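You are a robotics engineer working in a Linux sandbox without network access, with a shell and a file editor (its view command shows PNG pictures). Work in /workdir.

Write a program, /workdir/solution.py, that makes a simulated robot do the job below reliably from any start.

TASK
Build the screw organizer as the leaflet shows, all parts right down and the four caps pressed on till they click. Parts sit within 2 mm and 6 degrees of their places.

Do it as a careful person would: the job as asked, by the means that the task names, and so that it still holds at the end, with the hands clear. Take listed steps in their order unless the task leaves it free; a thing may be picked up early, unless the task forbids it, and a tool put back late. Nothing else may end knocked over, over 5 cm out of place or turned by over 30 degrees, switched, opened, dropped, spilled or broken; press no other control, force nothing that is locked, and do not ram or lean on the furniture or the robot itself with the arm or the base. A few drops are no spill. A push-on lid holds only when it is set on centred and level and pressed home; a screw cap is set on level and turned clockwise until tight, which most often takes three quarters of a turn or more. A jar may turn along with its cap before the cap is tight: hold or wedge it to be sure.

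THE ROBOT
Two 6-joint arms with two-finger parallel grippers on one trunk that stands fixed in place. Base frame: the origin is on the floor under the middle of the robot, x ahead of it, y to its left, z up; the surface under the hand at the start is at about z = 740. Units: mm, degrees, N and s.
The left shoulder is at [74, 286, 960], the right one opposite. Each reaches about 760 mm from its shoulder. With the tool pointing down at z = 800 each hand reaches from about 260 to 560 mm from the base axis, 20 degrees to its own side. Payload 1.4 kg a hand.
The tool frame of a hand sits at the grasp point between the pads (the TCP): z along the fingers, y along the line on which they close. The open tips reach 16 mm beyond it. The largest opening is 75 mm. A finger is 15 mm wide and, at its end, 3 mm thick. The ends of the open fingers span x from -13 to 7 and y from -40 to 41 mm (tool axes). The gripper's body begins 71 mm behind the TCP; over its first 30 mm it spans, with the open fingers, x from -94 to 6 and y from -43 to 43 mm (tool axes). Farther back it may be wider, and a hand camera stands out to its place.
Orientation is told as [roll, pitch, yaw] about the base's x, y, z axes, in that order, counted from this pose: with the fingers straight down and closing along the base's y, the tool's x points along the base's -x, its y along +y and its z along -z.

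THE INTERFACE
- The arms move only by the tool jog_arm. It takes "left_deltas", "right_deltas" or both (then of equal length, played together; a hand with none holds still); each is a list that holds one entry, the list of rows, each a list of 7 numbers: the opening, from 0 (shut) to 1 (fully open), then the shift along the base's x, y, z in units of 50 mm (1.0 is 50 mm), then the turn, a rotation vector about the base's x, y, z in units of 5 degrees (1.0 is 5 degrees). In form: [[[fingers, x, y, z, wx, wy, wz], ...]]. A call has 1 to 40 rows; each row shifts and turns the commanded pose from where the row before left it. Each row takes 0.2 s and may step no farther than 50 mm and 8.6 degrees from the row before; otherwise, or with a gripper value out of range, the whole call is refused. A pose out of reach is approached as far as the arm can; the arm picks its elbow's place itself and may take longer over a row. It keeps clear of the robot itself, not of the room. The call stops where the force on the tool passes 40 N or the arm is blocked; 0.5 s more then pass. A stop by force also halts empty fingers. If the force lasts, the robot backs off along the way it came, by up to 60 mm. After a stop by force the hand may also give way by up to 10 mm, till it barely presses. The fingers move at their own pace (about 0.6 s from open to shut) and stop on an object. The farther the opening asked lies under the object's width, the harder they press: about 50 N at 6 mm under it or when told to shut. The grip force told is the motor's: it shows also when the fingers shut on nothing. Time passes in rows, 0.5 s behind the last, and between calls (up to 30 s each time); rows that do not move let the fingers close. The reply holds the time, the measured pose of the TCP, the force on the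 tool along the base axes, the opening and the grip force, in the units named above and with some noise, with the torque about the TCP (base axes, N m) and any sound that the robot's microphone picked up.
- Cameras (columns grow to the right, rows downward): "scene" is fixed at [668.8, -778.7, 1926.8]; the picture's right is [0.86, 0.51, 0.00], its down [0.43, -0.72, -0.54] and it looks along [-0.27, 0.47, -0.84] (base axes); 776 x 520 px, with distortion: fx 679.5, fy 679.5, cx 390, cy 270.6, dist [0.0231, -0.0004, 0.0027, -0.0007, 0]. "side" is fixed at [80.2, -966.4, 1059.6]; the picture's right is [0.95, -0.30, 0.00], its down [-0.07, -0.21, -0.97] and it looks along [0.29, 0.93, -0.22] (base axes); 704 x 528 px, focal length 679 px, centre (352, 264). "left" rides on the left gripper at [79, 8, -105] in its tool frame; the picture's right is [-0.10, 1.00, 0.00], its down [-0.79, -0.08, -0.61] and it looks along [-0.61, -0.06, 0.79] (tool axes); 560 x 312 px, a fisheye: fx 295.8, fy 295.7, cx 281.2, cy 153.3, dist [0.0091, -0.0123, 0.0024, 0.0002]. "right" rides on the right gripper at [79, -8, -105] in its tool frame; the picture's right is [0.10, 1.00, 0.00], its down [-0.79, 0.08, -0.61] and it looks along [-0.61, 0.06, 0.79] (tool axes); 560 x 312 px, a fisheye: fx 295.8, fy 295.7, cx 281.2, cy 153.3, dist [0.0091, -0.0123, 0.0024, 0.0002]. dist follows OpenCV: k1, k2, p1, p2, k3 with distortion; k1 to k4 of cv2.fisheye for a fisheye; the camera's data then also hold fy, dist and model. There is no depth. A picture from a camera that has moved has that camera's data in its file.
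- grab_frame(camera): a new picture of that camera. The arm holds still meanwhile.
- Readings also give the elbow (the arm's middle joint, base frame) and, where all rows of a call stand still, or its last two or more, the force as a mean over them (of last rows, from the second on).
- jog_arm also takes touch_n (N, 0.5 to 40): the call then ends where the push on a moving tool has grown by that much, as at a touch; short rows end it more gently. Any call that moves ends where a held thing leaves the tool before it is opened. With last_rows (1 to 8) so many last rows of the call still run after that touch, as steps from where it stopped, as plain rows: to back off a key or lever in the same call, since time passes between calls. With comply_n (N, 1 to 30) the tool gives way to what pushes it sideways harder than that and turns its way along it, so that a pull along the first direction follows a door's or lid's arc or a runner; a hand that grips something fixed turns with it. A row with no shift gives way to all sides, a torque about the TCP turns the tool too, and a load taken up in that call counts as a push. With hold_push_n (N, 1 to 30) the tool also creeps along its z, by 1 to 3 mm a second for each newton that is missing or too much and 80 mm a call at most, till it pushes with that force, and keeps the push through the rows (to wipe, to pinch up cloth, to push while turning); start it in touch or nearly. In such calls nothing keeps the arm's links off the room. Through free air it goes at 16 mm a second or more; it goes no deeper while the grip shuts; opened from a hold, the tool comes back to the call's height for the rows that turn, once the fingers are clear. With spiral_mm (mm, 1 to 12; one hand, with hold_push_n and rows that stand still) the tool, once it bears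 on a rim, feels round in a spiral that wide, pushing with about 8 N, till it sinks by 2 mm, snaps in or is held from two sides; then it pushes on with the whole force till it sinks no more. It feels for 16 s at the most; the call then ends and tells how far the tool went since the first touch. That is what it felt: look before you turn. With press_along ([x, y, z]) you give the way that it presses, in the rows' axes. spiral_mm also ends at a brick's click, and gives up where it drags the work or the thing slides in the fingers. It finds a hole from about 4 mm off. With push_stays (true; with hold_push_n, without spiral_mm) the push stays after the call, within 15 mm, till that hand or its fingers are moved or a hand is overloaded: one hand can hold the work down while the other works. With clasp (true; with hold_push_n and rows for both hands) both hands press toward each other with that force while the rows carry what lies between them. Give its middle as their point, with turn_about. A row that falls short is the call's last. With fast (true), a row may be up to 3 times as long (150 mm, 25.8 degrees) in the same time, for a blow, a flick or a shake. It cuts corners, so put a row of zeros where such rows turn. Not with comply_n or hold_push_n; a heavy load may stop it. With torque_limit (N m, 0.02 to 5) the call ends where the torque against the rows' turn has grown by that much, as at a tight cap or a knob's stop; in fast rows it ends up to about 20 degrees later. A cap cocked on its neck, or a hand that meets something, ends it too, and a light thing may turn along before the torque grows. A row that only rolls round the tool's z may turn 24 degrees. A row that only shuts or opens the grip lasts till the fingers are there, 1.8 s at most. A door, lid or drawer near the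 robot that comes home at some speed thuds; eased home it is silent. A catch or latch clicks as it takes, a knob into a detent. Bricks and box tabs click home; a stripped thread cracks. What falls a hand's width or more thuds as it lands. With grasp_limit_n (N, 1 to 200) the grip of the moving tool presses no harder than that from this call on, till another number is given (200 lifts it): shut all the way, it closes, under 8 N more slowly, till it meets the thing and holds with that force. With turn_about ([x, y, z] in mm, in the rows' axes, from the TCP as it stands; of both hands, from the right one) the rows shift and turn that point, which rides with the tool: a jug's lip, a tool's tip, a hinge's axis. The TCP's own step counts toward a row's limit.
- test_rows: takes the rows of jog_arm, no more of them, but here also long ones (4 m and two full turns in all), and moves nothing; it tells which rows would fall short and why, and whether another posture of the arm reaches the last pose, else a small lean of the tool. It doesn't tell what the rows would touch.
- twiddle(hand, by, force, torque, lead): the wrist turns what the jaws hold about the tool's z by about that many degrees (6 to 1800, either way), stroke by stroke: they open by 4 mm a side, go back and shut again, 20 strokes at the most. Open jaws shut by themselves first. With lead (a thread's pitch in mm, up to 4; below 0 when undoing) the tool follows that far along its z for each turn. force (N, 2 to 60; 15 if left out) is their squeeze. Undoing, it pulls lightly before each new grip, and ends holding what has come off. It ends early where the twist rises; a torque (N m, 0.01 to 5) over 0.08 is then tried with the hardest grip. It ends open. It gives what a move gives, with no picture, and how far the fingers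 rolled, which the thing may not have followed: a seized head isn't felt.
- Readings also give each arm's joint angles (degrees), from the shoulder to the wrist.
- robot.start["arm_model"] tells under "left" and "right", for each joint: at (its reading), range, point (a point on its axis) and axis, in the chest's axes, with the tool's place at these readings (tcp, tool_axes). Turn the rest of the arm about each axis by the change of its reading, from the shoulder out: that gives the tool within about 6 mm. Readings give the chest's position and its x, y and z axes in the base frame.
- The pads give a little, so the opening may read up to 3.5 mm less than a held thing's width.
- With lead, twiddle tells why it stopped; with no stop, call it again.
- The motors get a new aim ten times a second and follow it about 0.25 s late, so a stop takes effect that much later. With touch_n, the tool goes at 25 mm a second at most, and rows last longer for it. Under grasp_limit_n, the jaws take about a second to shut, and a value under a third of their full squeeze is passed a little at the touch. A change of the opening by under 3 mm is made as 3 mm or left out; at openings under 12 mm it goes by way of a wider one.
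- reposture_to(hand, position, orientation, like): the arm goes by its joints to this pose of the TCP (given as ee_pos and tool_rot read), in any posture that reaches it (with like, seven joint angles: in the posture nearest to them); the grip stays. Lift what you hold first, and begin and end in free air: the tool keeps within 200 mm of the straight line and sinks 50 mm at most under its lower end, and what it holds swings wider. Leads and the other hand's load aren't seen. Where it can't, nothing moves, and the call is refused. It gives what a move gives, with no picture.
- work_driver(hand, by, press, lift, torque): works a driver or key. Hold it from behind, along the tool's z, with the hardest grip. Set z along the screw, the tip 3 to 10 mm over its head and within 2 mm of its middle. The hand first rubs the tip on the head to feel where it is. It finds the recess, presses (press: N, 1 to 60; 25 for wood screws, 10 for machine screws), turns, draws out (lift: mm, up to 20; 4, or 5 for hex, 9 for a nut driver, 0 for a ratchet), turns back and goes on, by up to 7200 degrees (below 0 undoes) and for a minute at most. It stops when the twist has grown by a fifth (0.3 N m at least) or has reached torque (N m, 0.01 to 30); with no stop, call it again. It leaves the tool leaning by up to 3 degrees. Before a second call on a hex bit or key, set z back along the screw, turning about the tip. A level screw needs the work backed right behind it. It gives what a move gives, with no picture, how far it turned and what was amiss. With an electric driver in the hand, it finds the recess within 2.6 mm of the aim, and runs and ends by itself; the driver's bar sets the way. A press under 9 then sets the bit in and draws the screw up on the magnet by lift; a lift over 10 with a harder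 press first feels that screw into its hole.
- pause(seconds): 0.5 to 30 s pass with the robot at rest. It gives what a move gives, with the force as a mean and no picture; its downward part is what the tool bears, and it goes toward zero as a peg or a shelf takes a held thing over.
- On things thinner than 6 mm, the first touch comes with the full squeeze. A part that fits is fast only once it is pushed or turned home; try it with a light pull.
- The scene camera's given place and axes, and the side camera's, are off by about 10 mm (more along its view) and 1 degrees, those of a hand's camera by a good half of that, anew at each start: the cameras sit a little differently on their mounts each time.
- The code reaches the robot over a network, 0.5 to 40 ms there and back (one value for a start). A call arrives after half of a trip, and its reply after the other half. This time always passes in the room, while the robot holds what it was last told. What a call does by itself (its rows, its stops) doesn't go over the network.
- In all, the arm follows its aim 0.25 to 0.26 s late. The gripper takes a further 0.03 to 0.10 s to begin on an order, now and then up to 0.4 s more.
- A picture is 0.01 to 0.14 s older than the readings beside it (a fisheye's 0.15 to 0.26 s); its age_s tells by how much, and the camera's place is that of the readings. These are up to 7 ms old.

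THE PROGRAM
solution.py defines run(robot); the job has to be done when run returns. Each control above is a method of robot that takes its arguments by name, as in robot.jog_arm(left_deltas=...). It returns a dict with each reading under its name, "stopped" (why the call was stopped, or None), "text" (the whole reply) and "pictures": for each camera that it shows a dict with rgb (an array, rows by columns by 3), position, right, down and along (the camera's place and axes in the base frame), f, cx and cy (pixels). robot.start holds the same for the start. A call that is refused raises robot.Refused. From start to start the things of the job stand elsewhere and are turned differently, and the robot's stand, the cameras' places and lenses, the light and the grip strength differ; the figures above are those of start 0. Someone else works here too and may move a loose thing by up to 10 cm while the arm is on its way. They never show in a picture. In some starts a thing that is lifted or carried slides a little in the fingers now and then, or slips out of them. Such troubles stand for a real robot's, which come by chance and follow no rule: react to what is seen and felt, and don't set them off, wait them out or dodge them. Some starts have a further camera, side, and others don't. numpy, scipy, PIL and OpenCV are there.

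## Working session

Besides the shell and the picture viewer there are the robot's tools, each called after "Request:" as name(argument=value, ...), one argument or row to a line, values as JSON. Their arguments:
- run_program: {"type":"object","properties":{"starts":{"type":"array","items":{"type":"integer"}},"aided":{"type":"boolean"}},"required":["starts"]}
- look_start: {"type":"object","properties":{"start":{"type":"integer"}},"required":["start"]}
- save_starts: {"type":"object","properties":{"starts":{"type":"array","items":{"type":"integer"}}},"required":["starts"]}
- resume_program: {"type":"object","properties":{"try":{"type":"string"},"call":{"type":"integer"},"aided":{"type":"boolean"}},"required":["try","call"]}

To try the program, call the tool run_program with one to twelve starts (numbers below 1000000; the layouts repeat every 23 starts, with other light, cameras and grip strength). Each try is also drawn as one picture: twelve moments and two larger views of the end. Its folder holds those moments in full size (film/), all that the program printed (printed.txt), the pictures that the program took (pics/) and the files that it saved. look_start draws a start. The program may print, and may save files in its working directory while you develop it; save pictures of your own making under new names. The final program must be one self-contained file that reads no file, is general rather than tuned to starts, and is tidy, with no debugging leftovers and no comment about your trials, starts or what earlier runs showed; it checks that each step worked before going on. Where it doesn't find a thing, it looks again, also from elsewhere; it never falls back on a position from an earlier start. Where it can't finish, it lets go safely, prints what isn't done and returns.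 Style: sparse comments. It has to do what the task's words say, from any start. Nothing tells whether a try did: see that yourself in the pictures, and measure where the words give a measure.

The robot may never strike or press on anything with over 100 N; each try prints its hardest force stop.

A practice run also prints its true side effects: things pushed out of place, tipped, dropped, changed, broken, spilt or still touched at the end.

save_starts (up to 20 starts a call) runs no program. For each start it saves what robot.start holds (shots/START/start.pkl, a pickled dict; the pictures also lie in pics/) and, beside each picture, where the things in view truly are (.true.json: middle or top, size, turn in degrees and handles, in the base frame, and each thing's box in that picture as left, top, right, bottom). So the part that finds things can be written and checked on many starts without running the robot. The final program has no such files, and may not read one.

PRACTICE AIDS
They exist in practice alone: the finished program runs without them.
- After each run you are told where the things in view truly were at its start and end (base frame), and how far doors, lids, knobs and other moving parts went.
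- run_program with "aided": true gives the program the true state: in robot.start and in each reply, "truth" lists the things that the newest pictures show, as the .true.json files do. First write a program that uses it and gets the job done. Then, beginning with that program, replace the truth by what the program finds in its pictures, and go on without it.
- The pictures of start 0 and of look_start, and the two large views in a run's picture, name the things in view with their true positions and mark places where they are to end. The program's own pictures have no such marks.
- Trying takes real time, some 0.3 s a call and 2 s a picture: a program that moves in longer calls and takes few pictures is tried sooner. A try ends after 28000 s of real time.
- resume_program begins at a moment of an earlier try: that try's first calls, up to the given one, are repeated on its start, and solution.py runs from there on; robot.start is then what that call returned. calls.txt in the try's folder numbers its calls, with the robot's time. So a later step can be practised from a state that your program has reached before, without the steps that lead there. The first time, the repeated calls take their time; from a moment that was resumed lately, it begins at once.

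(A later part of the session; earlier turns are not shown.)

View /workdir/runs/020_start99/film.png

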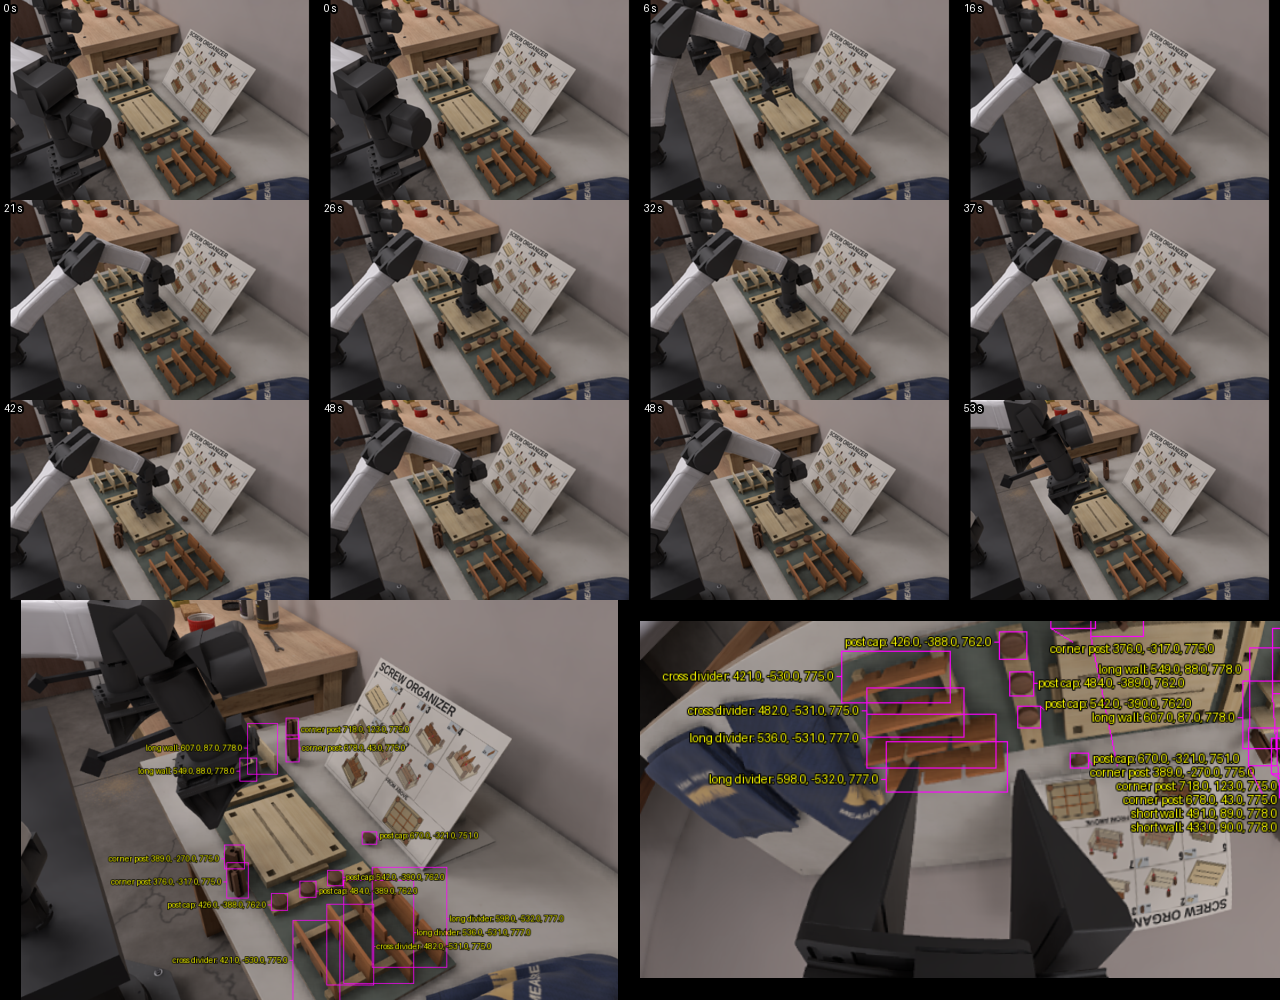

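```bash
cd /workdir; ls runs/020_start93 runs/020_start93/pics | head -40; cat runs/020_start93/calls.txt | cut -c1-300; cat jj.py; python jj.py 020_start93 10 17 full
```

```text
runs/020_start93:
calls.pkl
calls.txt
dev.txt
film
film.png
pics
printed.txt
solution.py

runs/020_start93/pics:
000_left.json
000_left.png
000_right.json
000_right.png
000_scene.json
000_scene.png
000_side.json
000_side.png
001_scene.json
001_scene.png
002_side.json
002_side.png
006_left.json
006_left.png
008_left.json
008_left.png
014_left.json
014_left.png
1 0.1 s grab_frame
2 0.9 s grab_frame
3 2.6 s reposture_to
4 6.5 s jog_arm
5 6.5 s grab_frame
6 10.5 s jog_arm
7 10.5 s grab_frame
8 11.5 s reposture_to
9 14.7 s jog_arm
10 18.3 s jog_arm
11 18.4 s grab_frame
12 20.6 s jog_arm
13 22.6 s jog_arm
14 23.5 s jog_arm
15 25.2 s jog_arm
16 26.3 s jog_arm
"""jj.py run from to: joint aims and readings of each jog."""
from env import *
start,calls=load_calls('/workdir/runs/'+sys.argv[1]); a,b=int(sys.argv[2]),int(sys.argv[3]); full=len(sys.argv)>4
arms={h:Arm(Fake(start),h) for h in('left','right')}; cmd={}
for i,(n,k,r) in enumerate(calls[:b]):
    if n=='reposture_to':
        cmd[k['hand']]=told_pose(k['position'],k['orientation'])
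        if i>=a: print(i,'anchor',k['hand'],r if isinstance(r,Exception) else r.get(k['hand']+'_joint angles'))
    if n=='jog_arm' and isinstance(r,dict):
        h='left' if 'left_deltas' in k else 'right'; A=arms[h]; aims=[]
        for row in k[h+'_deltas'][0]:
            cmd[h]=nudge(cmd[h],np.array(row[1:])*ROW_UNIT); aims.append(A.chain.solve(cmd[h])/DEG)
        if i>=a:
            if full: print(np.array(aims))
            q=(np.delete(r[h+'_joint angles'],2)-A.chain.zero)*A.chain.sign
            print(i,h[0],len(aims),'t%.1f'%r['time_s'],'aim',aims[-1].round(1),'read',q,'F',r[h+'_ft_force'],r[h+'_opening'],[l[:90] for l in r['text'].split('\n') if 'heard' in l or 'stopped' in l or 'allow' in l or 'short' in l] or '')
    elif i>=a and n=='grab_frame': print(i,'pic',k['camera'])
10 pic left
[[-35.94  75.29  28.92  78.46   0.92  56.21]
 [-35.98  77.62  24.94  79.62   0.87  56.06]
 [-36.02  77.58  25.33  76.87   0.83  55.94]
 [-36.04  77.7   25.35  76.74   0.81  55.9 ]
 [-36.04  77.73  25.35  76.81   0.82  55.91]
 [-36.04  77.73  25.35  76.81   0.82  55.91]
 [-36.04  77.73  25.35  76.81   0.82  55.91]
 [-35.62  75.62  26.38  77.36   1.53  56.65]]
11 l 8 t20.6 aim [-35.6  75.6  26.4  77.4   1.5  56.6] read [-35.7  75.7  27.1  76.8   1.6  56.6] F [4.5, -2.9, -0.5] 41.7 ["left joints allow a turn about the tool's z of: [60.0, 0.0]"]
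[[-35.71  75.51  25.47  75.5    0.72  57.62]
 [-35.71  75.53  25.22  75.09   0.61  57.73]
 [-35.71  75.48  25.29  75.17   0.62  57.72]
 [-35.71  75.48  25.29  75.17   0.62  57.72]
 [-35.71  75.48  25.29  75.17   0.62  57.72]
 [-35.71  75.49  26.18  75.79   1.34  56.98]]
12 l 6 t22.6 aim [-35.7  75.5  26.2  75.8   1.3  57. ] read [-35.7  75.7  26.   75.6   1.5  56.8] F [5.0, -2.7, -0.2] 41.7 ["left joints allow a turn about the tool's z of: [60.0, 0.0]"]
[[-35.73  75.45  28.01  75.59  -0.18  56.78]
 [-35.72  75.4   26.36  75.54   1.24  56.79]]
13 l 2 t23.5 aim [-35.7  75.4  26.4  75.5   1.2  56.8] read [-35.7  76.   24.2  76.7   1.4  56.8] F [0.0, -0.4, 1.1] 41.7 ["left joints allow a turn about the tool's z of: [60.0, 0.0]"]
[[-35.72  78.17  24.88  77.67   0.53  56.77]
 [-35.73  78.59  24.9   77.8    0.46  56.76]
 [-35.72  78.73  24.76  77.83   0.47  56.77]
 [-35.72  78.73  24.76  77.83   0.47  56.77]
 [-35.72  78.73  24.76  77.83   0.47  56.77]
 [-35.72  76.64  24.84  77.21   1.22  56.77]]
14 l 6 t25.2 aim [-35.7  76.6  24.8  77.2   1.2  56.8] read [-35.7  78.1  22.1  78.6   1.4  56.8] F [-5.9, 5.0, 0.4] 41.7 ["left joints allow a turn about the tool's z of: [60.0, 0.0]"]
[[-34.91  73.51  27.81  74.64   2.37  56.81]
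 [-34.88  78.51  27.19  77.08   2.42  56.8 ]
 [-34.85  78.71  27.27  77.06   2.44  56.81]
 [-34.85  78.76  27.27  77.06   2.44  56.81]
 [-34.85  78.76  27.27  77.06   2.44  56.81]
 [-34.85  78.76  27.27  77.06   2.44  56.81]]
15 l 6 t26.3 aim [-34.8  78.8  27.3  77.1   2.4  56.8] read [-35.5  76.9  25.8  76.8   1.4  56.8] F [-3.0, 1.6, -0.6] 41.7 ["left joints allow a turn about the tool's z of: [60.0, 0.0]", 'stopped in row 3 (left hand): the force on the tool passed its limit at 40 N (the readings']
```

```bash
cd /workdir; wc -l src/*.py; cat src/a_geom.py src/d_arm.py
```

```text
   266 src/a_geom.py
   179 src/b_models.py
   333 src/c_vision.py
   404 src/d_arm.py
   183 src/e_scene.py
   165 src/f_find.py
   201 src/g_room.py
   299 src/h_plan.py
   113 src/j_look.py
   177 src/k_handle.py
   242 src/m_insert.py
   216 src/p_main.py
  2778 total
"""Builds the screw organizer in the leaflet's order: posts, long dividers, cross dividers, walls, caps.

Positions are in the kit's frame: its origin lies on the table under the middle of the base, with z up.
"""
import collections
import contextlib
import functools
import itertools

import cv2
import numpy as np
from scipy.linalg import block_diag
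from scipy.optimize import linear_sum_assignment
from scipy.spatial import ConvexHull, cKDTree
from scipy.spatial.transform import Rotation

cv2.setNumThreads(1)

DEG = np.pi / 180
X, Y, Z = np.eye(3)
SIGNS = (-1, 1)
RANDOM = np.random.default_rng(0)


# ---------------------------------------------------------------- poses

def norm(v, **kw):
    return np.sqrt(np.square(v).sum(-1, **kw))


def unit(v):
    return v / (norm(v, keepdims=True) + 1e-12)


def pose(p=(0, 0, 0), w=(0, 0, 0)):
    """4x4 pose(s) from position(s) and rotation vector(s)."""
    p, w = np.broadcast_arrays(np.asarray(p, float), np.asarray(w, float))
    T = np.zeros(p.shape[:-1] + (4, 4))
    T[..., :3, :3] = Rotation.from_rotvec(np.array(w).reshape(-1, 3)).as_matrix().reshape(p.shape + (3,))
    T[..., :3, 3] = p
    T[..., 3, 3] = 1
    return T


def shift(axis, mm):
    return pose(np.multiply.outer(mm, axis))


def turn(axis, degrees):
    return pose(w=np.multiply.outer(np.asarray(degrees) * DEG, axis))


def frame(y, z, p):
    """Pose(s) at p with the given z axis and the y axis nearest to y."""
    y, z, p = np.broadcast_arrays(y, unit(np.asarray(z, float)), p)
    x = unit(np.cross(y, z))
    T = pose(p)
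    T[..., :3, :3] = np.stack([x, np.cross(z, x), z], -1)
    return T


def inv(T):
    out = np.zeros_like(T)
    out[..., :3, :3] = np.swapaxes(T[..., :3, :3], -1, -2)
    out[..., :3, 3] = -np.einsum('...ij,...j->...i', out[..., :3, :3], T[..., :3, 3])
    out[..., 3, 3] = 1
    return out


def move(T, points):
    return points @ np.swapaxes(T[..., :3, :3], -1, -2) + (T[:3, 3] if T.ndim == 2 else T[..., None, :3, 3])


def gap(A, B):
    """Shift and rotation vector that take pose B to pose A, in the outer axes."""
    R = A[..., :3, :3] @ np.swapaxes(B[..., :3, :3], -1, -2)
    w = Rotation.from_matrix(R.reshape(-1, 3, 3)).as_rotvec().reshape(R.shape[:-1])
    return np.concatenate([A[..., :3, 3] - B[..., :3, 3], w], -1)


def nudge(T, d):
    """The inverse of gap: T shifted by d[:3] and turned about its own origin by d[3:]."""
    d = np.asarray(d, float)
    out = pose(w=d[..., 3:]) @ T
    out[..., :3, 3] = T[..., :3, 3] + d[..., :3]
    return out


def apart(A, B):
    d = gap(A, B)
    return norm(d[..., :3]), norm(d[..., 3:]) / DEG


def spread(mm, degrees, T=np.eye(4)):
    """Covariance of a pose change, from its standard deviations in the axes of T."""
    R = np.kron(np.eye(2), T[:3, :3])
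    return R * np.r_[np.broadcast_to(mm, 3), np.broadcast_to(degrees, 3) * DEG] ** 2 @ R.T


def grid(*axes):
    return np.stack(np.meshgrid(*axes, indexing='ij'), -1).reshape(-1, len(axes)).astype(float)


def batches(items, size):
    return [items[k:k + size] for k in range(0, len(items), size)]


def products(A, B):
    return (A[:, None] @ B[None]).reshape(-1, 4, 4)


# ---------------------------------------------------------------- solids

TABLE, MAT, PINE, CHERRY, WALNUT, BLACK, UNKNOWN = range(7)
TABLE_TOP = np.array([[-200, -430], [175, 440]])


class Piece:
    """A convex piece of a solid; a cut one is taken out of the others."""

    def __init__(self, corners, material, cut=False, round_side=False):
        self.corners = np.array(corners, float)
        self.material, self.cut, self.round_side = material, cut, round_side
        hull = ConvexHull(self.corners)
        _, first, face = np.unique(np.round(hull.equations, 4) + 0.0, axis=0, return_index=True, return_inverse=True)
        face = face.ravel()
        self.normals, self.offsets = hull.equations[first, :3], -hull.equations[first, 3]
        self.triangles, self.facing = self.corners[hull.simplices], hull.equations[:, :3]
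        self.lines = sorted({tuple(sorted(np.delete(hull.simplices[i], k))) for i in range(len(face)) for k in range(3)
                             if face[hull.neighbors[i, k]] != face[i]})

    def holds(self, points, margin=0):
        return (points @ self.normals.T < self.offsets + margin).all(-1)

    def span(self, origin, rays):
        """Where the rays enter and leave the piece, and through which faces."""
        rate = self.normals.astype(np.float32) @ rays.T
        rate[rate == 0] = 1e-12
        t = (self.offsets - self.normals @ origin).astype(np.float32)[:, None] / rate
        near, far = np.where(rate < 0, t, -np.inf), np.where(rate > 0, t, np.inf)
        return near.max(0), far.min(0), near, far


def box(xs, ys, zs, material, cut=False):
    return Piece(list(itertools.product(xs, ys, zs)), material, cut)


def rod(x, y, radii, zs, material, cut=False):
    n = 32 if np.max(radii) > 8 else 16
    rings = zip(np.broadcast_to(radii, len(zs)) / (1 - (np.pi / n) ** 2 / 3), zs)
    return Piece([(x + r * np.cos(a), y + r * np.sin(a), z) for r, z in rings for a in np.arange(n) * 2 * np.pi / n],
                 material, cut, True)


def span(half, centre=0):
    return centre - half, centre + half


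class Solid:
    def __init__(self, *pieces):
        self.adds = [p for p in pieces if not p.cut]
        self.cuts = [p for p in pieces if p.cut]
        self.corners = np.vstack([p.corners for p in self.adds])
        self.low, self.high = self.corners.min(0), self.corners.max(0)
        self.centre, self.radius = (self.low + self.high) / 2, norm(self.high - self.low) / 2

    def holds(self, points, margin=0):
        inside = np.any([p.holds(points, margin) for p in self.adds], 0)
        for p in self.cuts:
            inside &= ~p.holds(points, -margin)
        return inside

    @functools.lru_cache(None)
    def skin(self, step):
        """Points about a step apart all over the solid, corners first."""
        points = [self.corners]
        for a, b, c in np.vstack([p.triangles for p in self.adds]):
            n = int(max(norm(b - a), norm(c - a), norm(c - b)) / step * 1.5) + 2
            u = grid(*[np.linspace(0, 1, n)] * 2)
            points.append(a + u[u.sum(1) < 1.001] @ np.array([b - a, c - a]))
        points = np.vstack(points)
        return points[np.unique(np.round(points / step), axis=0, return_index=True)[1]]

    @functools.lru_cache(None)
    def patches(self, count):
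        """Points that share out the main material's surface evenly, with their area vectors."""
        pieces = [p for p in self.adds if p.material == self.adds[0].material]
        a, b, c = np.vstack([p.triangles for p in pieces]).transpose(1, 0, 2)
        area = norm(np.cross(b - a, c - a)) / 2
        k = np.arange(count) + 0.5
        i = np.searchsorted(np.cumsum(area), k / count * area.sum())
        u, v = np.sqrt(k * 0.7548777 % 1)[:, None], (k * 0.5698403 % 1)[:, None]
        points, facing = a[i] + u * (b[i] - a[i] + v * (c[i] - b[i])), np.vstack([p.facing for p in pieces])[i]
        outside = ~self.holds(points + 0.2 * facing)
        return points[outside], facing[outside] * area.sum() / count

    def edges(self):
        """A point for each millimetre of true edge: position, direction, rank for thinning, if on a round side, edge."""
        points, ways, soft, edge = [], [], [], []
        for piece in self.adds + self.cuts:
            for a, b in piece.corners[np.array(piece.lines)]:
                n = max(1, int(round(norm(b - a))))
                points.append(a + np.outer((np.arange(n) + 0.5) / n, b - a))
                ways.append(np.tile(unit(b - a), (n, 1)))
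                soft.append(np.full(n, piece.round_side and abs(unit(b - a)[2]) > 0.1))
                edge.append(np.full(n, len(edge) - len(edge) % (6 if piece.round_side and n < 4 else 1)))
        points, ways, soft, edge = map(np.concatenate, (points, ways, soft, edge))
        u = unit(np.cross(ways, np.where(abs(ways[:, 2:]) > 0.9, X, Z)))
        v = np.cross(ways, u)
        count = sum(self.holds(points + 0.2 * (np.cos(a) * u + np.sin(a) * v)).astype(int)
                    for a in (np.arange(8) + 0.5) * np.pi / 4)
        keep = (count % 4 != 0) | soft | (self.adds[0].material == BLACK)
        rank = np.arange(len(points)) * 0.6180339887 % 1
        return points[keep], ways[keep], rank[keep], soft[keep], edge[keep]

    def cast(self, origin, rays):
        """Depth of the first hit of each ray, its material, its normal and whether it lies in a recess."""
        n = len(rays)
        depth, material = np.full(n, np.inf, np.float32), np.zeros(n, int)
        normal, recess = np.zeros((n, 3), np.float32), np.zeros(n, bool)
        cuts = None
        for piece in self.adds:
            t, end, near, _ = piece.span(origin, rays)
            i = np.flatnonzero((t < end) & (t > 0) & (t < depth))
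            if not len(i):
                continue
            t, end, face, deep = t[i], end[i], piece.normals[near[:, i].argmax(0)], np.zeros(len(i), bool)
            if cuts is None:
                cuts = [p.span(origin, rays) for p in self.cuts]
            for p, (t0, t1, _, far) in zip(self.cuts, cuts):
                k = np.flatnonzero((t0[i] <= t + 0.01) & (t < t1[i]))
                t[k], face[k], deep[k] = t1[i[k]], -p.normals[far[:, i[k]].argmin(0)], True
            ok = (t < end - 0.01) & (t < depth[i])
            i = i[ok]
            depth[i], material[i], normal[i], recess[i] = t[ok], piece.material, face[ok], deep[ok]
        return depth, material, normal, recess


class Body:
    def __init__(self, solid, T=np.eye(4)):
        self.solid, self.T = solid, T


class Hits:
    """What a bundle of rays from one point meets first among some bodies and the table."""

    def __init__(self, bodies, origin, rays):
        n = len(rays)
        self.depth = np.where(rays[:, 2] < -1e-3, -origin[2] / np.minimum(rays[:, 2], -1e-3), 1e5)
        spot = origin[:2] + rays[:, :2] * self.depth[:, None]
        self.material = np.where(((spot > TABLE_TOP[0]) & (spot < TABLE_TOP[1])).all(1), TABLE, UNKNOWN)
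        self.normal = np.tile(Z, (n, 1))
        self.recess, self.body = np.zeros(n, bool), np.full(n, -1)
        for k, body in enumerate(bodies):
            to = move(body.T, body.solid.centre) - origin
            excess = to @ to - body.solid.radius ** 2
            i = np.flatnonzero(rays @ to > np.sqrt(excess)) if excess > 0 else np.arange(n)
            if not len(i):
                continue
            R = body.T[:3, :3]
            depth, material, normal, recess = body.solid.cast((origin - body.T[:3, 3]) @ R, np.float32(rays[i] @ R))
            ok = depth < self.depth[i]
            i = i[ok]
            self.depth[i], self.material[i], self.recess[i], self.body[i] = depth[ok], material[ok], recess[ok], k
            self.normal[i] = normal[ok] @ R.T


# ---------------------------------------------------------------- arm kinematics

SHOULDER, UPPER, FORE, KINK, WRIST = 20.0, 264.0, 252.2, 13.76 * DEG, 74.0
TCP_IN_WRIST = np.array([44.0, 0, 166.2])
FLIP = np.array([-1, 1, -1])
TABLE_HEIGHT = 740


class Chain:
    """Six joints: swing, shoulder, elbow, wrist pitch, wrist lean and tool roll (radians, robot's base frame)."""

    def __init__(self, model, chest, side):
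        self.root = np.array([*np.add(model['point'][0], chest)[:2], model['point'][1][2] + chest[2]])
        self.sign, self.zero = np.array([side, 1, 1, 1, side, side]), np.array([0, 0, 0, 0, 90, 0])
        ends = (np.delete(np.array(model['range']), 2, 0).T - self.zero) * self.sign * DEG
        self.low, self.high = ends.min(0), ends.max(0)
        self.low[2], self.low[4], self.high[4] = KINK + 10.5 * DEG, -84 * DEG, 84 * DEG

    def links(self, q, stretch=np.zeros(6)):
        """Frames of the upper arm, the forearm, the wrist and the tool."""
        a, b, c, d, e, f = np.moveaxis(np.asarray(q) / DEG, -1, 0)
        upper = pose(self.root) @ turn(Z, a) @ shift(X, SHOULDER + stretch[..., 0]) @ turn(Y, b)
        fore = upper @ shift(Z, UPPER + stretch[..., 1]) @ turn(Y, c - KINK / DEG)
        wrist = fore @ shift(Z, FORE + stretch[..., 2]) @ turn(Y, d + KINK / DEG) @ pose(WRIST * Z + stretch[..., 3:])
        return upper, fore, wrist, wrist @ turn(X, e) @ turn(Z, f) @ pose(TCP_IN_WRIST)

    def tool(self, q):
        return self.links(q)[3]

    def solve(self, T, least_bend=0):
        """Joint angles for tool poses; one that needs a straighter elbow is drawn in toward the shoulder."""
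        R = T[..., :3, :3]
        w = T[..., :3, 3] - R @ TCP_IN_WRIST - self.root
        swing = np.arctan2(w[..., 1], w[..., 0])
        c, s = np.cos(swing)[..., None], np.sin(swing)[..., None]
        out, across, up = c * R[..., 0, :] + s * R[..., 1, :], c * R[..., 1, :] - s * R[..., 0, :], R[..., 2, :]
        pitch = np.arctan2(out[..., 2], up[..., 2]) % (2 * np.pi)
        r, z = norm(w[..., :2]) - SHOULDER - WRIST * np.sin(pitch), w[..., 2] - WRIST * np.cos(pitch)
        bend = np.arccos(np.clip((r * r + z * z - UPPER ** 2 - FORE ** 2) / (2 * UPPER * FORE), -1, np.cos(least_bend)))
        shoulder = np.arctan2(r, z) - np.arctan2(FORE * np.sin(bend), UPPER + FORE * np.cos(bend))
        return np.stack([swing, shoulder, bend + KINK, pitch - shoulder - bend - KINK,
                         -np.arcsin(np.clip(across[..., 2], -1, 1)), np.arctan2(across[..., 0], across[..., 1])], -1)

    def room(self, q):
        """Degrees left to the nearest joint limit or to a nearly straight elbow."""
        return np.minimum((q - self.low) * [1, 1, 0.5, 1, 1, 1], self.high - q).min(-1) / DEG

    @staticmethod
    def load(q):
        """About what gravity puts on each joint, in N m."""
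        pitch = q[..., 1:4].sum(-1)
        wrist = np.sin(pitch) * (1.05 + 0.71 * np.cos(q[..., 4]))
        elbow = wrist + 5.7 * np.sin(q[..., 1] + q[..., 2] - KINK)
        none = np.zeros_like(pitch)
        return np.stack([none, elbow + 9.45 * np.sin(q[..., 1]), elbow, wrist, 0.71 * np.sin(q[..., 4]) * np.cos(pitch), none], -1)


def told_pose(place, angles):
    T = pose(place)
    T[:3, :3] = Rotation.from_euler('xyz', angles, degrees=True).as_matrix() * FLIP
    return T


def read_pose(reply, hand):
    return told_pose(reply[hand + '_ee_pos'], reply[hand + '_tool_rot'])


class Calibration:
    """A Kalman filter for all that sets the true arm off from its readings, fed by its own camera.

    The rows of x: the stand, joint zeros, sag, play taken up by gravity, link lengths, the camera's mount,
    and joint errors that hold only near the present posture.
    """

    def __init__(self, chain, mount):
        self.chain, self.nominal_mount = chain, mount
< truncated lines 358-392 >
...oses, good to a millimetre or two."""
        q = self.chain.solve(inv(self.stand) @ T, least_bend)
        return q - self._offsets(q, self.x)

    def solve(self, T):
        aim = T
        for _ in range(4):
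            q = self.rough(aim, 13 * DEG)
            aim = nudge(aim, gap(T, self.tool(q)))
        return q

    def predict(self, measure):
        """A pose as a function of the state: its value, covariance and Jacobian."""
        steps = np.maximum(self.sd.ravel(), 1e-6) * 1e-3
        poses = measure(self.x + np.vstack([0 * steps, np.diag(steps)]).reshape(-1, *self.x.shape))
        J = (gap(poses[1:], poses[0]) / steps[:, None]).T
        cov = J @ self.P @ J.T
        return poses[0], cov + np.diag(np.diag(cov)) * 0.05 ** 2 + spread(0.12, 0.02), J

    def update(self, T, cov, J, fit):
        pull = np.linalg.inv(cov)
        gain = self.P @ J.T @ pull
        self.x = self.x + (gain @ gap(fit.T, T)).reshape(self.x.shape)
        self.P = self.P - gain @ (cov - fit.cov) @ gain.T
        self.P = (self.P + self.P.T) / 2

    def slide(self, offset):
        self.kit = self.kit @ offset
        self.P = self.P + np.diag((self.sd * np.r_[0.1, [0.02] * 5, 1][:, None]).ravel() ** 2)

    def drift(self, travel):
        keep = np.ones_like(self.x)
        keep[6] = 0.9 * np.exp(-abs(travel) / (8 * DEG))
        self.x = self.x * keep
        keep = keep.ravel()
        self.P = self.P * np.outer(keep, keep) + np.diag((1 - keep ** 2 + 0.002 ** 2) * self.sd.ravel() ** 2)


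# ---------------------------------------------------------------- driving one arm

PLAY = np.array([.18, .07, .035, .05, .1, .08]) * DEG
FRICTION = np.array([.38, .2, .15, .62, .66, .75]) * DEG
FRICTION_PER_LOAD = np.array([0, .125, .125, .2, .65, 0]) * DEG
BIAS_PER_LOAD = np.array([0, -.022, -.03, -.04, -.43, 0]) * DEG
LAG = np.array([.06, .06, .06, .18, .14, .14])
PULSE_START = np.array([.24, .72, .7, .48, .42, .38]) * DEG
PULSE_YIELD = np.array([.54, .67, .85, .51, .5, .49])
PULSE_SCATTER = np.array([.08, .17, .25, .14, .08, .08]) * DEG
STIFFNESS = np.array([80, 80, 80, 10, 10, 10])
SHOULDER_JOINT = np.eye(6)[1]
ROW_S, ROW_MM, ROW_DEG = 0.2, 48, 8.3
ROW_UNIT, ROW_GRAIN = np.repeat([50, 5 * DEG], 3), np.repeat([0.1, 0.01 * DEG], 3)


class Arm:
    """Joint-space control through jog_arm.

    read is what the motors tell, q the links' angles behind the play, and aim what was commanded. To move a
    joint, its aim is set past its friction; at rest the aim lies where friction holds the joint fast.
    """

    def __init__(self, robot, hand):
        start = robot.start
        self.robot, self.hand, self.side = robot, hand, 1 if hand == 'left' else -1
        self.chain = Chain(start['arm_model'][hand], start['chest position'], -self.side)
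        self.lens = View(start['pictures'][hand])
        self.model = Calibration(self.chain, inv(read_pose(start, hand)) @ self.lens.told)
        self.read = self._motors(start)
        self.q, self.aim, self.command = self.read.copy(), self.read.copy(), None
        self.bias, self.friction = self.unhindered = np.zeros(6), FRICTION
        self.opening = self.asked = min(start[hand + '_opening'], FULL_OPEN)
        self.part = self.grip = self.planned = self.width = self.other = None
        self.clicks = self.misses = 0
        self.anchored = False

    @property
    def tool(self):
        return self.model.tool(self.q)

    @property
    def gape(self):
        return max(self.opening, self.asked)

    def bodies(self, q=None):
        links = self.model.links(self.q if q is None else q)
        return gripper(links[3], self.opening, FINGER_SEEN) + [Body(s, T) for s, T in zip(LINKS, links)]

    def points(self, q, opening):
        """Points on the fingers, on the rest of the hand with the wrist, and on the arm, at postures q."""
        upper, fore, wrist, tool = self.model.links(q)
        return (move(tool, finger_points(opening)),
                np.concatenate([move(tool, PALM.skin(12)), move(wrist, LINKS[2].skin(24))], -2),
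                np.concatenate([move(upper, LINKS[0].skin(36)), move(fore, LINKS[1].skin(36))], -2))

    def _motors(self, reply):
        """The motors' angles that agree best with the rounded pose and joint readings."""
        T = read_pose(reply, self.hand)
        q = self.chain.solve(T)
        joints = (np.delete(reply[self.hand + '_joint angles'], 2) - self.chain.zero) * self.chain.sign * DEG
        J = slopes(lambda q: gap(self.chain.tool(q), T) / np.repeat([1, DEG], 3), q) * DEG
        return q + np.linalg.solve(J.T @ J + np.eye(6), np.clip(joints - q, -0.3 * DEG, 0.3 * DEG))

    def take(self, read, path=()):
        """Takes a new reading, reached by way of the given motor angles."""
        before = self.q
        for row in [*path, read]:
            self.q = np.clip(self.q, row - PLAY, row + PLAY)
        self.read = read
        if len(path):
            self.model.drift(self.q - before)
        if self.part is not None:
            self.part.T = self.tool @ self.grip

    def _lead(self, q, way):
        """How far the aim lies from the motors' angles q while they move that way, or rest (way 0)."""
        load = self.chain.load(q)
        return self.bias + BIAS_PER_LOAD * load + way * (self.friction + FRICTION_PER_LOAD * abs(load))

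    def _learn(self, missing, way):
        missing = np.clip(missing, -0.6 * DEG, 0.6 * DEG)
        self.bias = np.clip(self.bias + 0.1 * missing, -0.6 * DEG, 0.6 * DEG)
        self.friction = np.clip(self.friction + 0.08 * missing * way, FRICTION - 0.3 * DEG, FRICTION + 0.4 * DEG)

    def _row(self, T):
        """The row to a commanded pose, rounded as the robot rounds it, so that no error adds up."""
        step = np.round(gap(T, self.command) / ROW_GRAIN) * ROW_GRAIN
        self.command = nudge(self.command, step)
        return [float(self.asked / FULL_OPEN), *(step / ROW_UNIT).tolist()]

    def _anchor(self):
        """Sets the robot's commanded pose to where the arm is, as rows tell only changes of it."""
        T = self.chain.tool(self.read)
        place, angles = T[:3, 3].round(1), Rotation.from_matrix(T[:3, :3] * FLIP).as_euler('xyz', degrees=True).round(1)
        self.aim, self.command = self.read, told_pose(place, angles)
        try:
            self.robot.reposture_to(hand=self.hand, position=place.tolist(), orientation=angles.tolist())
            self.anchored = True
        except self.robot.Refused as refusal:
            note('ANCHOR', refusal)

    def send(self, aims):
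        """Commands a list of joint aims, one to a row, splitting rows that are too long. Gives the new reading."""
        if not self.anchored:
            self._anchor()
        rows, last = [], self.aim
        for aim in np.clip(aims, self.chain.low + 0.01, self.chain.high - 0.01):
            mm, degrees = apart(self.chain.tool(aim), self.chain.tool(last))
            n = int(max(mm / ROW_MM, degrees / ROW_DEG)) + 1
            rows += list(last + np.outer(np.arange(1, n + 1) / n, aim - last))
            last = aim
        for batch in batches(np.array(rows), 40):
            deltas = [[self._row(T) for T in self.chain.tool(batch)]]
            self.anchored = False
            reply = self.robot.jog_arm(**{self.hand + '_deltas': deltas})
            self.aim = batch[-1]
            self.clicks += 'snap' in reply['text'] or 'click' in reply['text']
            for arm in (self, self.other):
                arm.opening = reply[arm.hand + '_opening']
            self.other.take(self.other._motors(reply))
            self.force = np.array(reply.get(self.hand + '_mean force', reply[self.hand + '_ft_force']))
            extra = [l for l in reply['text'].split('\n') if not l.startswith(('left_', 'right_', 'chest', 'time_s')) and 'joints allow' not in l]
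            if extra: note('TEXT', self.hand, extra)
            if reply['stopped'] or 'short by' in reply['text']:
                self.aim = self._motors(reply)
                self.take(self.aim, [self.aim])
                raise Stopped(f'the {self.hand} arm was stopped: {reply["stopped"] or "out of reach"}')
            self.anchored = True
        return self._motors(reply)

    def follow(self, path, free=True):
        """Moves the links along joint angles, one to a row. Unless free, the tool may meet something."""
        path = np.where(abs(np.asarray(path) - self.q).max(0) < 0.1 * DEG, self.q, path)
        steps = np.diff(np.vstack([self.q, path]), axis=0)
        ways = np.array(list(itertools.accumulate(np.sign(steps.round(7)), lambda old, new: np.where(new, new, old))))
        motors = np.where(ways, path + ways * PLAY, self.read)
        aims = motors + self._lead(path, ways) + LAG / ROW_S * np.vstack([steps[1:] + steps[:-1], 0 * steps[:1]]) / 2
        far = (abs(motors - self.read).max(0) > 0.6 * DEG) & free
        read = self.send([*aims, aims[-1], aims[-1]] + [motors[-1] + self._lead(path[-1], 0)] * free)
        self._learn(far * (motors[-1] - read), ways[-1])
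        self.take(read, np.where(far, motors + read - motors[-1], read))

    def travel(self, waypoints):
        """A smooth move through joint waypoints."""
        dense = interpolate([self.q, *waypoints], 1.0)
        tool = self.chain.tool(dense)
        mm, degrees = apart(tool[1:], tool[:-1])
        rows = np.r_[0, np.cumsum(np.max([mm / 40, degrees / 7.5, abs(np.diff(dense, axis=0)).max(1) / (9 * DEG)], 0))]
        self.bias, self.friction = self.unhindered
        self.follow(resample(dense, rows, ease(int(rows[-1] + 2.5)) * rows[-1]))
        note('    travel', self.hand, (self.q - dense[-1]) / DEG, self.bias / DEG, (self.friction - FRICTION) / DEG)
        if abs(self.q - dense[-1]).max() / DEG > 2.5 + 1 / (dense[-1, 2] - KINK):
            raise Trouble(f'the {self.hand} arm was held up')
        self.unhindered = self.bias, self.friction

    def line(self, T, speed=50, free=True):
        """A straight move of the tool to the pose T; tells whether it got there."""
        d = gap(T, self.tool)
        n = int(max(norm(d[:3]) / speed, norm(d[3:]) / DEG / 15) / ROW_S + 2.5)
        self.bias, self.friction = self.unhindered
        self.follow(self.model.solve(nudge(self.tool, np.outer(ease(n), d))), free)
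        if free: note('    line', self.hand, gap(self.tool, T)[:3])
        return apart(self.tool, T)[0] < 6 + 2.5 / (self.q[2] - KINK)

    def pulse(self, step):
        """A small step of some joints, by a short push past their friction."""
        way, before = np.sign(step), self.read
        wanted = np.where(way, self.q + step + way * PLAY - before, 0)
        push = before + self._lead(before, way) + way * PULSE_START + wanted / PULSE_YIELD
        read = self.send([push, before + wanted + self._lead(before, 0)])
        stuck = (read - before) * way < 0.03 * DEG
        self._learn(abs(way) * (wanted + before - read) / PULSE_YIELD + stuck * way * 0.15 * DEG, way)
        self.take(read, [read])

    def trim(self, errors, tries):
        """Small steps of as few joints as will do, until all errors(tool pose) are under 1 or nearly as small as they get."""
        for count in range(tries):
            error = errors(self.tool)
            worst, options = abs(error).max(), []
            A = slopes(lambda q: errors(self.model.tool(q)), self.q)
            for use in grid(*[(0, 1)] * 6)[1:]:
                step = -np.linalg.solve((A * use).T @ (A * use) + np.eye(6) / DEG ** 2, (A * use).T @ error)
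                scatter = norm(A.T) * use * (PULSE_SCATTER + 0.2 * abs(step))
                left = norm(A @ step + error) ** 2
                if left < 0.7 * error @ error:
                    options.append((left + scatter @ scatter, step))
            expected, step = min(options, key=lambda option: option[0], default=(np.inf, None))
            if worst < 1 or step is None or worst < 1.9 and expected > 0.9 * error @ error:
                return count
            if abs(step).max() > 0.9 * DEG:
                self.follow(self.q + np.outer(ease(3), step))
            else:
                self.pulse(step)
            note('   trim', error, step / DEG)
        return tries

    def reach(self, T, speed=50, within=1.0):
        """A straight move that ends within so many millimetres and degrees."""
        if apart(self.tool, T)[0] < 4 or self.line(T, speed):
            self.trim(lambda tool: gap(tool, T) / np.repeat([within, within * DEG], 3), 4)
        if apart(self.tool, T)[0] > within + 4.5:
            raise Trouble(f'the {self.hand} hand has met something')

    def drag(self, T):
        """Moves to a tool pose against friction, by leading the aim on for as long as the tool stays behind."""
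        for _ in range(16):
            d = gap(T, self.tool)
            note('  drag', d / np.repeat([1, DEG], 3), gap(self.chain.tool(self.aim), self.chain.tool(self.read))[:3], self.force, self.opening)
            if norm(d[:3]) < 4 or self.opening < 10:
                break
            d[:3] *= min(10 / norm(d[:3]), 0.7)
            self.take(self.send(self.aim + np.outer([0.4, 0.8, 1, 1], self.model.solve(nudge(self.tool, d)) - self.q)))
        self.rest(4)

    def dip(self, angle, free):
        """Lowers or raises the tool by the shoulder alone, while friction holds all other joints still."""
        self.follow(self.q + np.outer(ease(5), angle * SHOULDER_JOINT), free)

    def press(self, force, point, rows=3):
        """Pushes with a force through a point, by setting the aim as far off as the joints' springs need."""
        local = move(inv(self.tool), point)
        give = slopes(lambda q: move(self.model.tool(q), local[None])[:, 0], self.q).T @ force / 1000 / STIFFNESS
        aim = self.read + give + self._lead(self.read, np.clip(give / (0.5 * DEG), -1, 1))
        self.take(self.send([*(self.aim + np.outer(np.arange(1, rows + 1) / rows, aim - self.aim)), aim, aim]))

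    def rest(self, rows=1):
        aim = self.read + self._lead(self.read, 0)
        self.take(self.send(self.aim + np.outer(np.arange(1, rows + 1) / rows, aim - self.aim)))

    def set_fingers(self, opening):
        self.asked = float(np.clip(opening, 0, FULL_OPEN))
        self.take(self.send([self.aim] * 2))


def slopes(function, q):
    values = function(q + np.vstack([np.zeros(6), np.eye(6) * 1e-4]))
    return (values[1:] - values[0]).T / 1e-4


def ease(n):
    """Fractions of a move at the ends of n rows, slow at the start and slower at the end."""
    speed = np.minimum(np.minimum((np.arange(n) + 1) / 2, (np.arange(n, 0, -1) - 0.4) / 2.6), 1)
    return np.cumsum(speed) / speed.sum()


def resample(path, marks, at):
    return np.stack([np.interp(at, marks, column) for column in np.transpose(path)], 1)


def interpolate(waypoints, degrees):
    lengths = abs(np.diff(waypoints, axis=0)).max(1) / DEG + 1e-6
    marks = np.r_[0, np.cumsum(lengths)]
    return resample(waypoints, marks, np.union1d(np.arange(0, marks[-1], degrees), marks))
```

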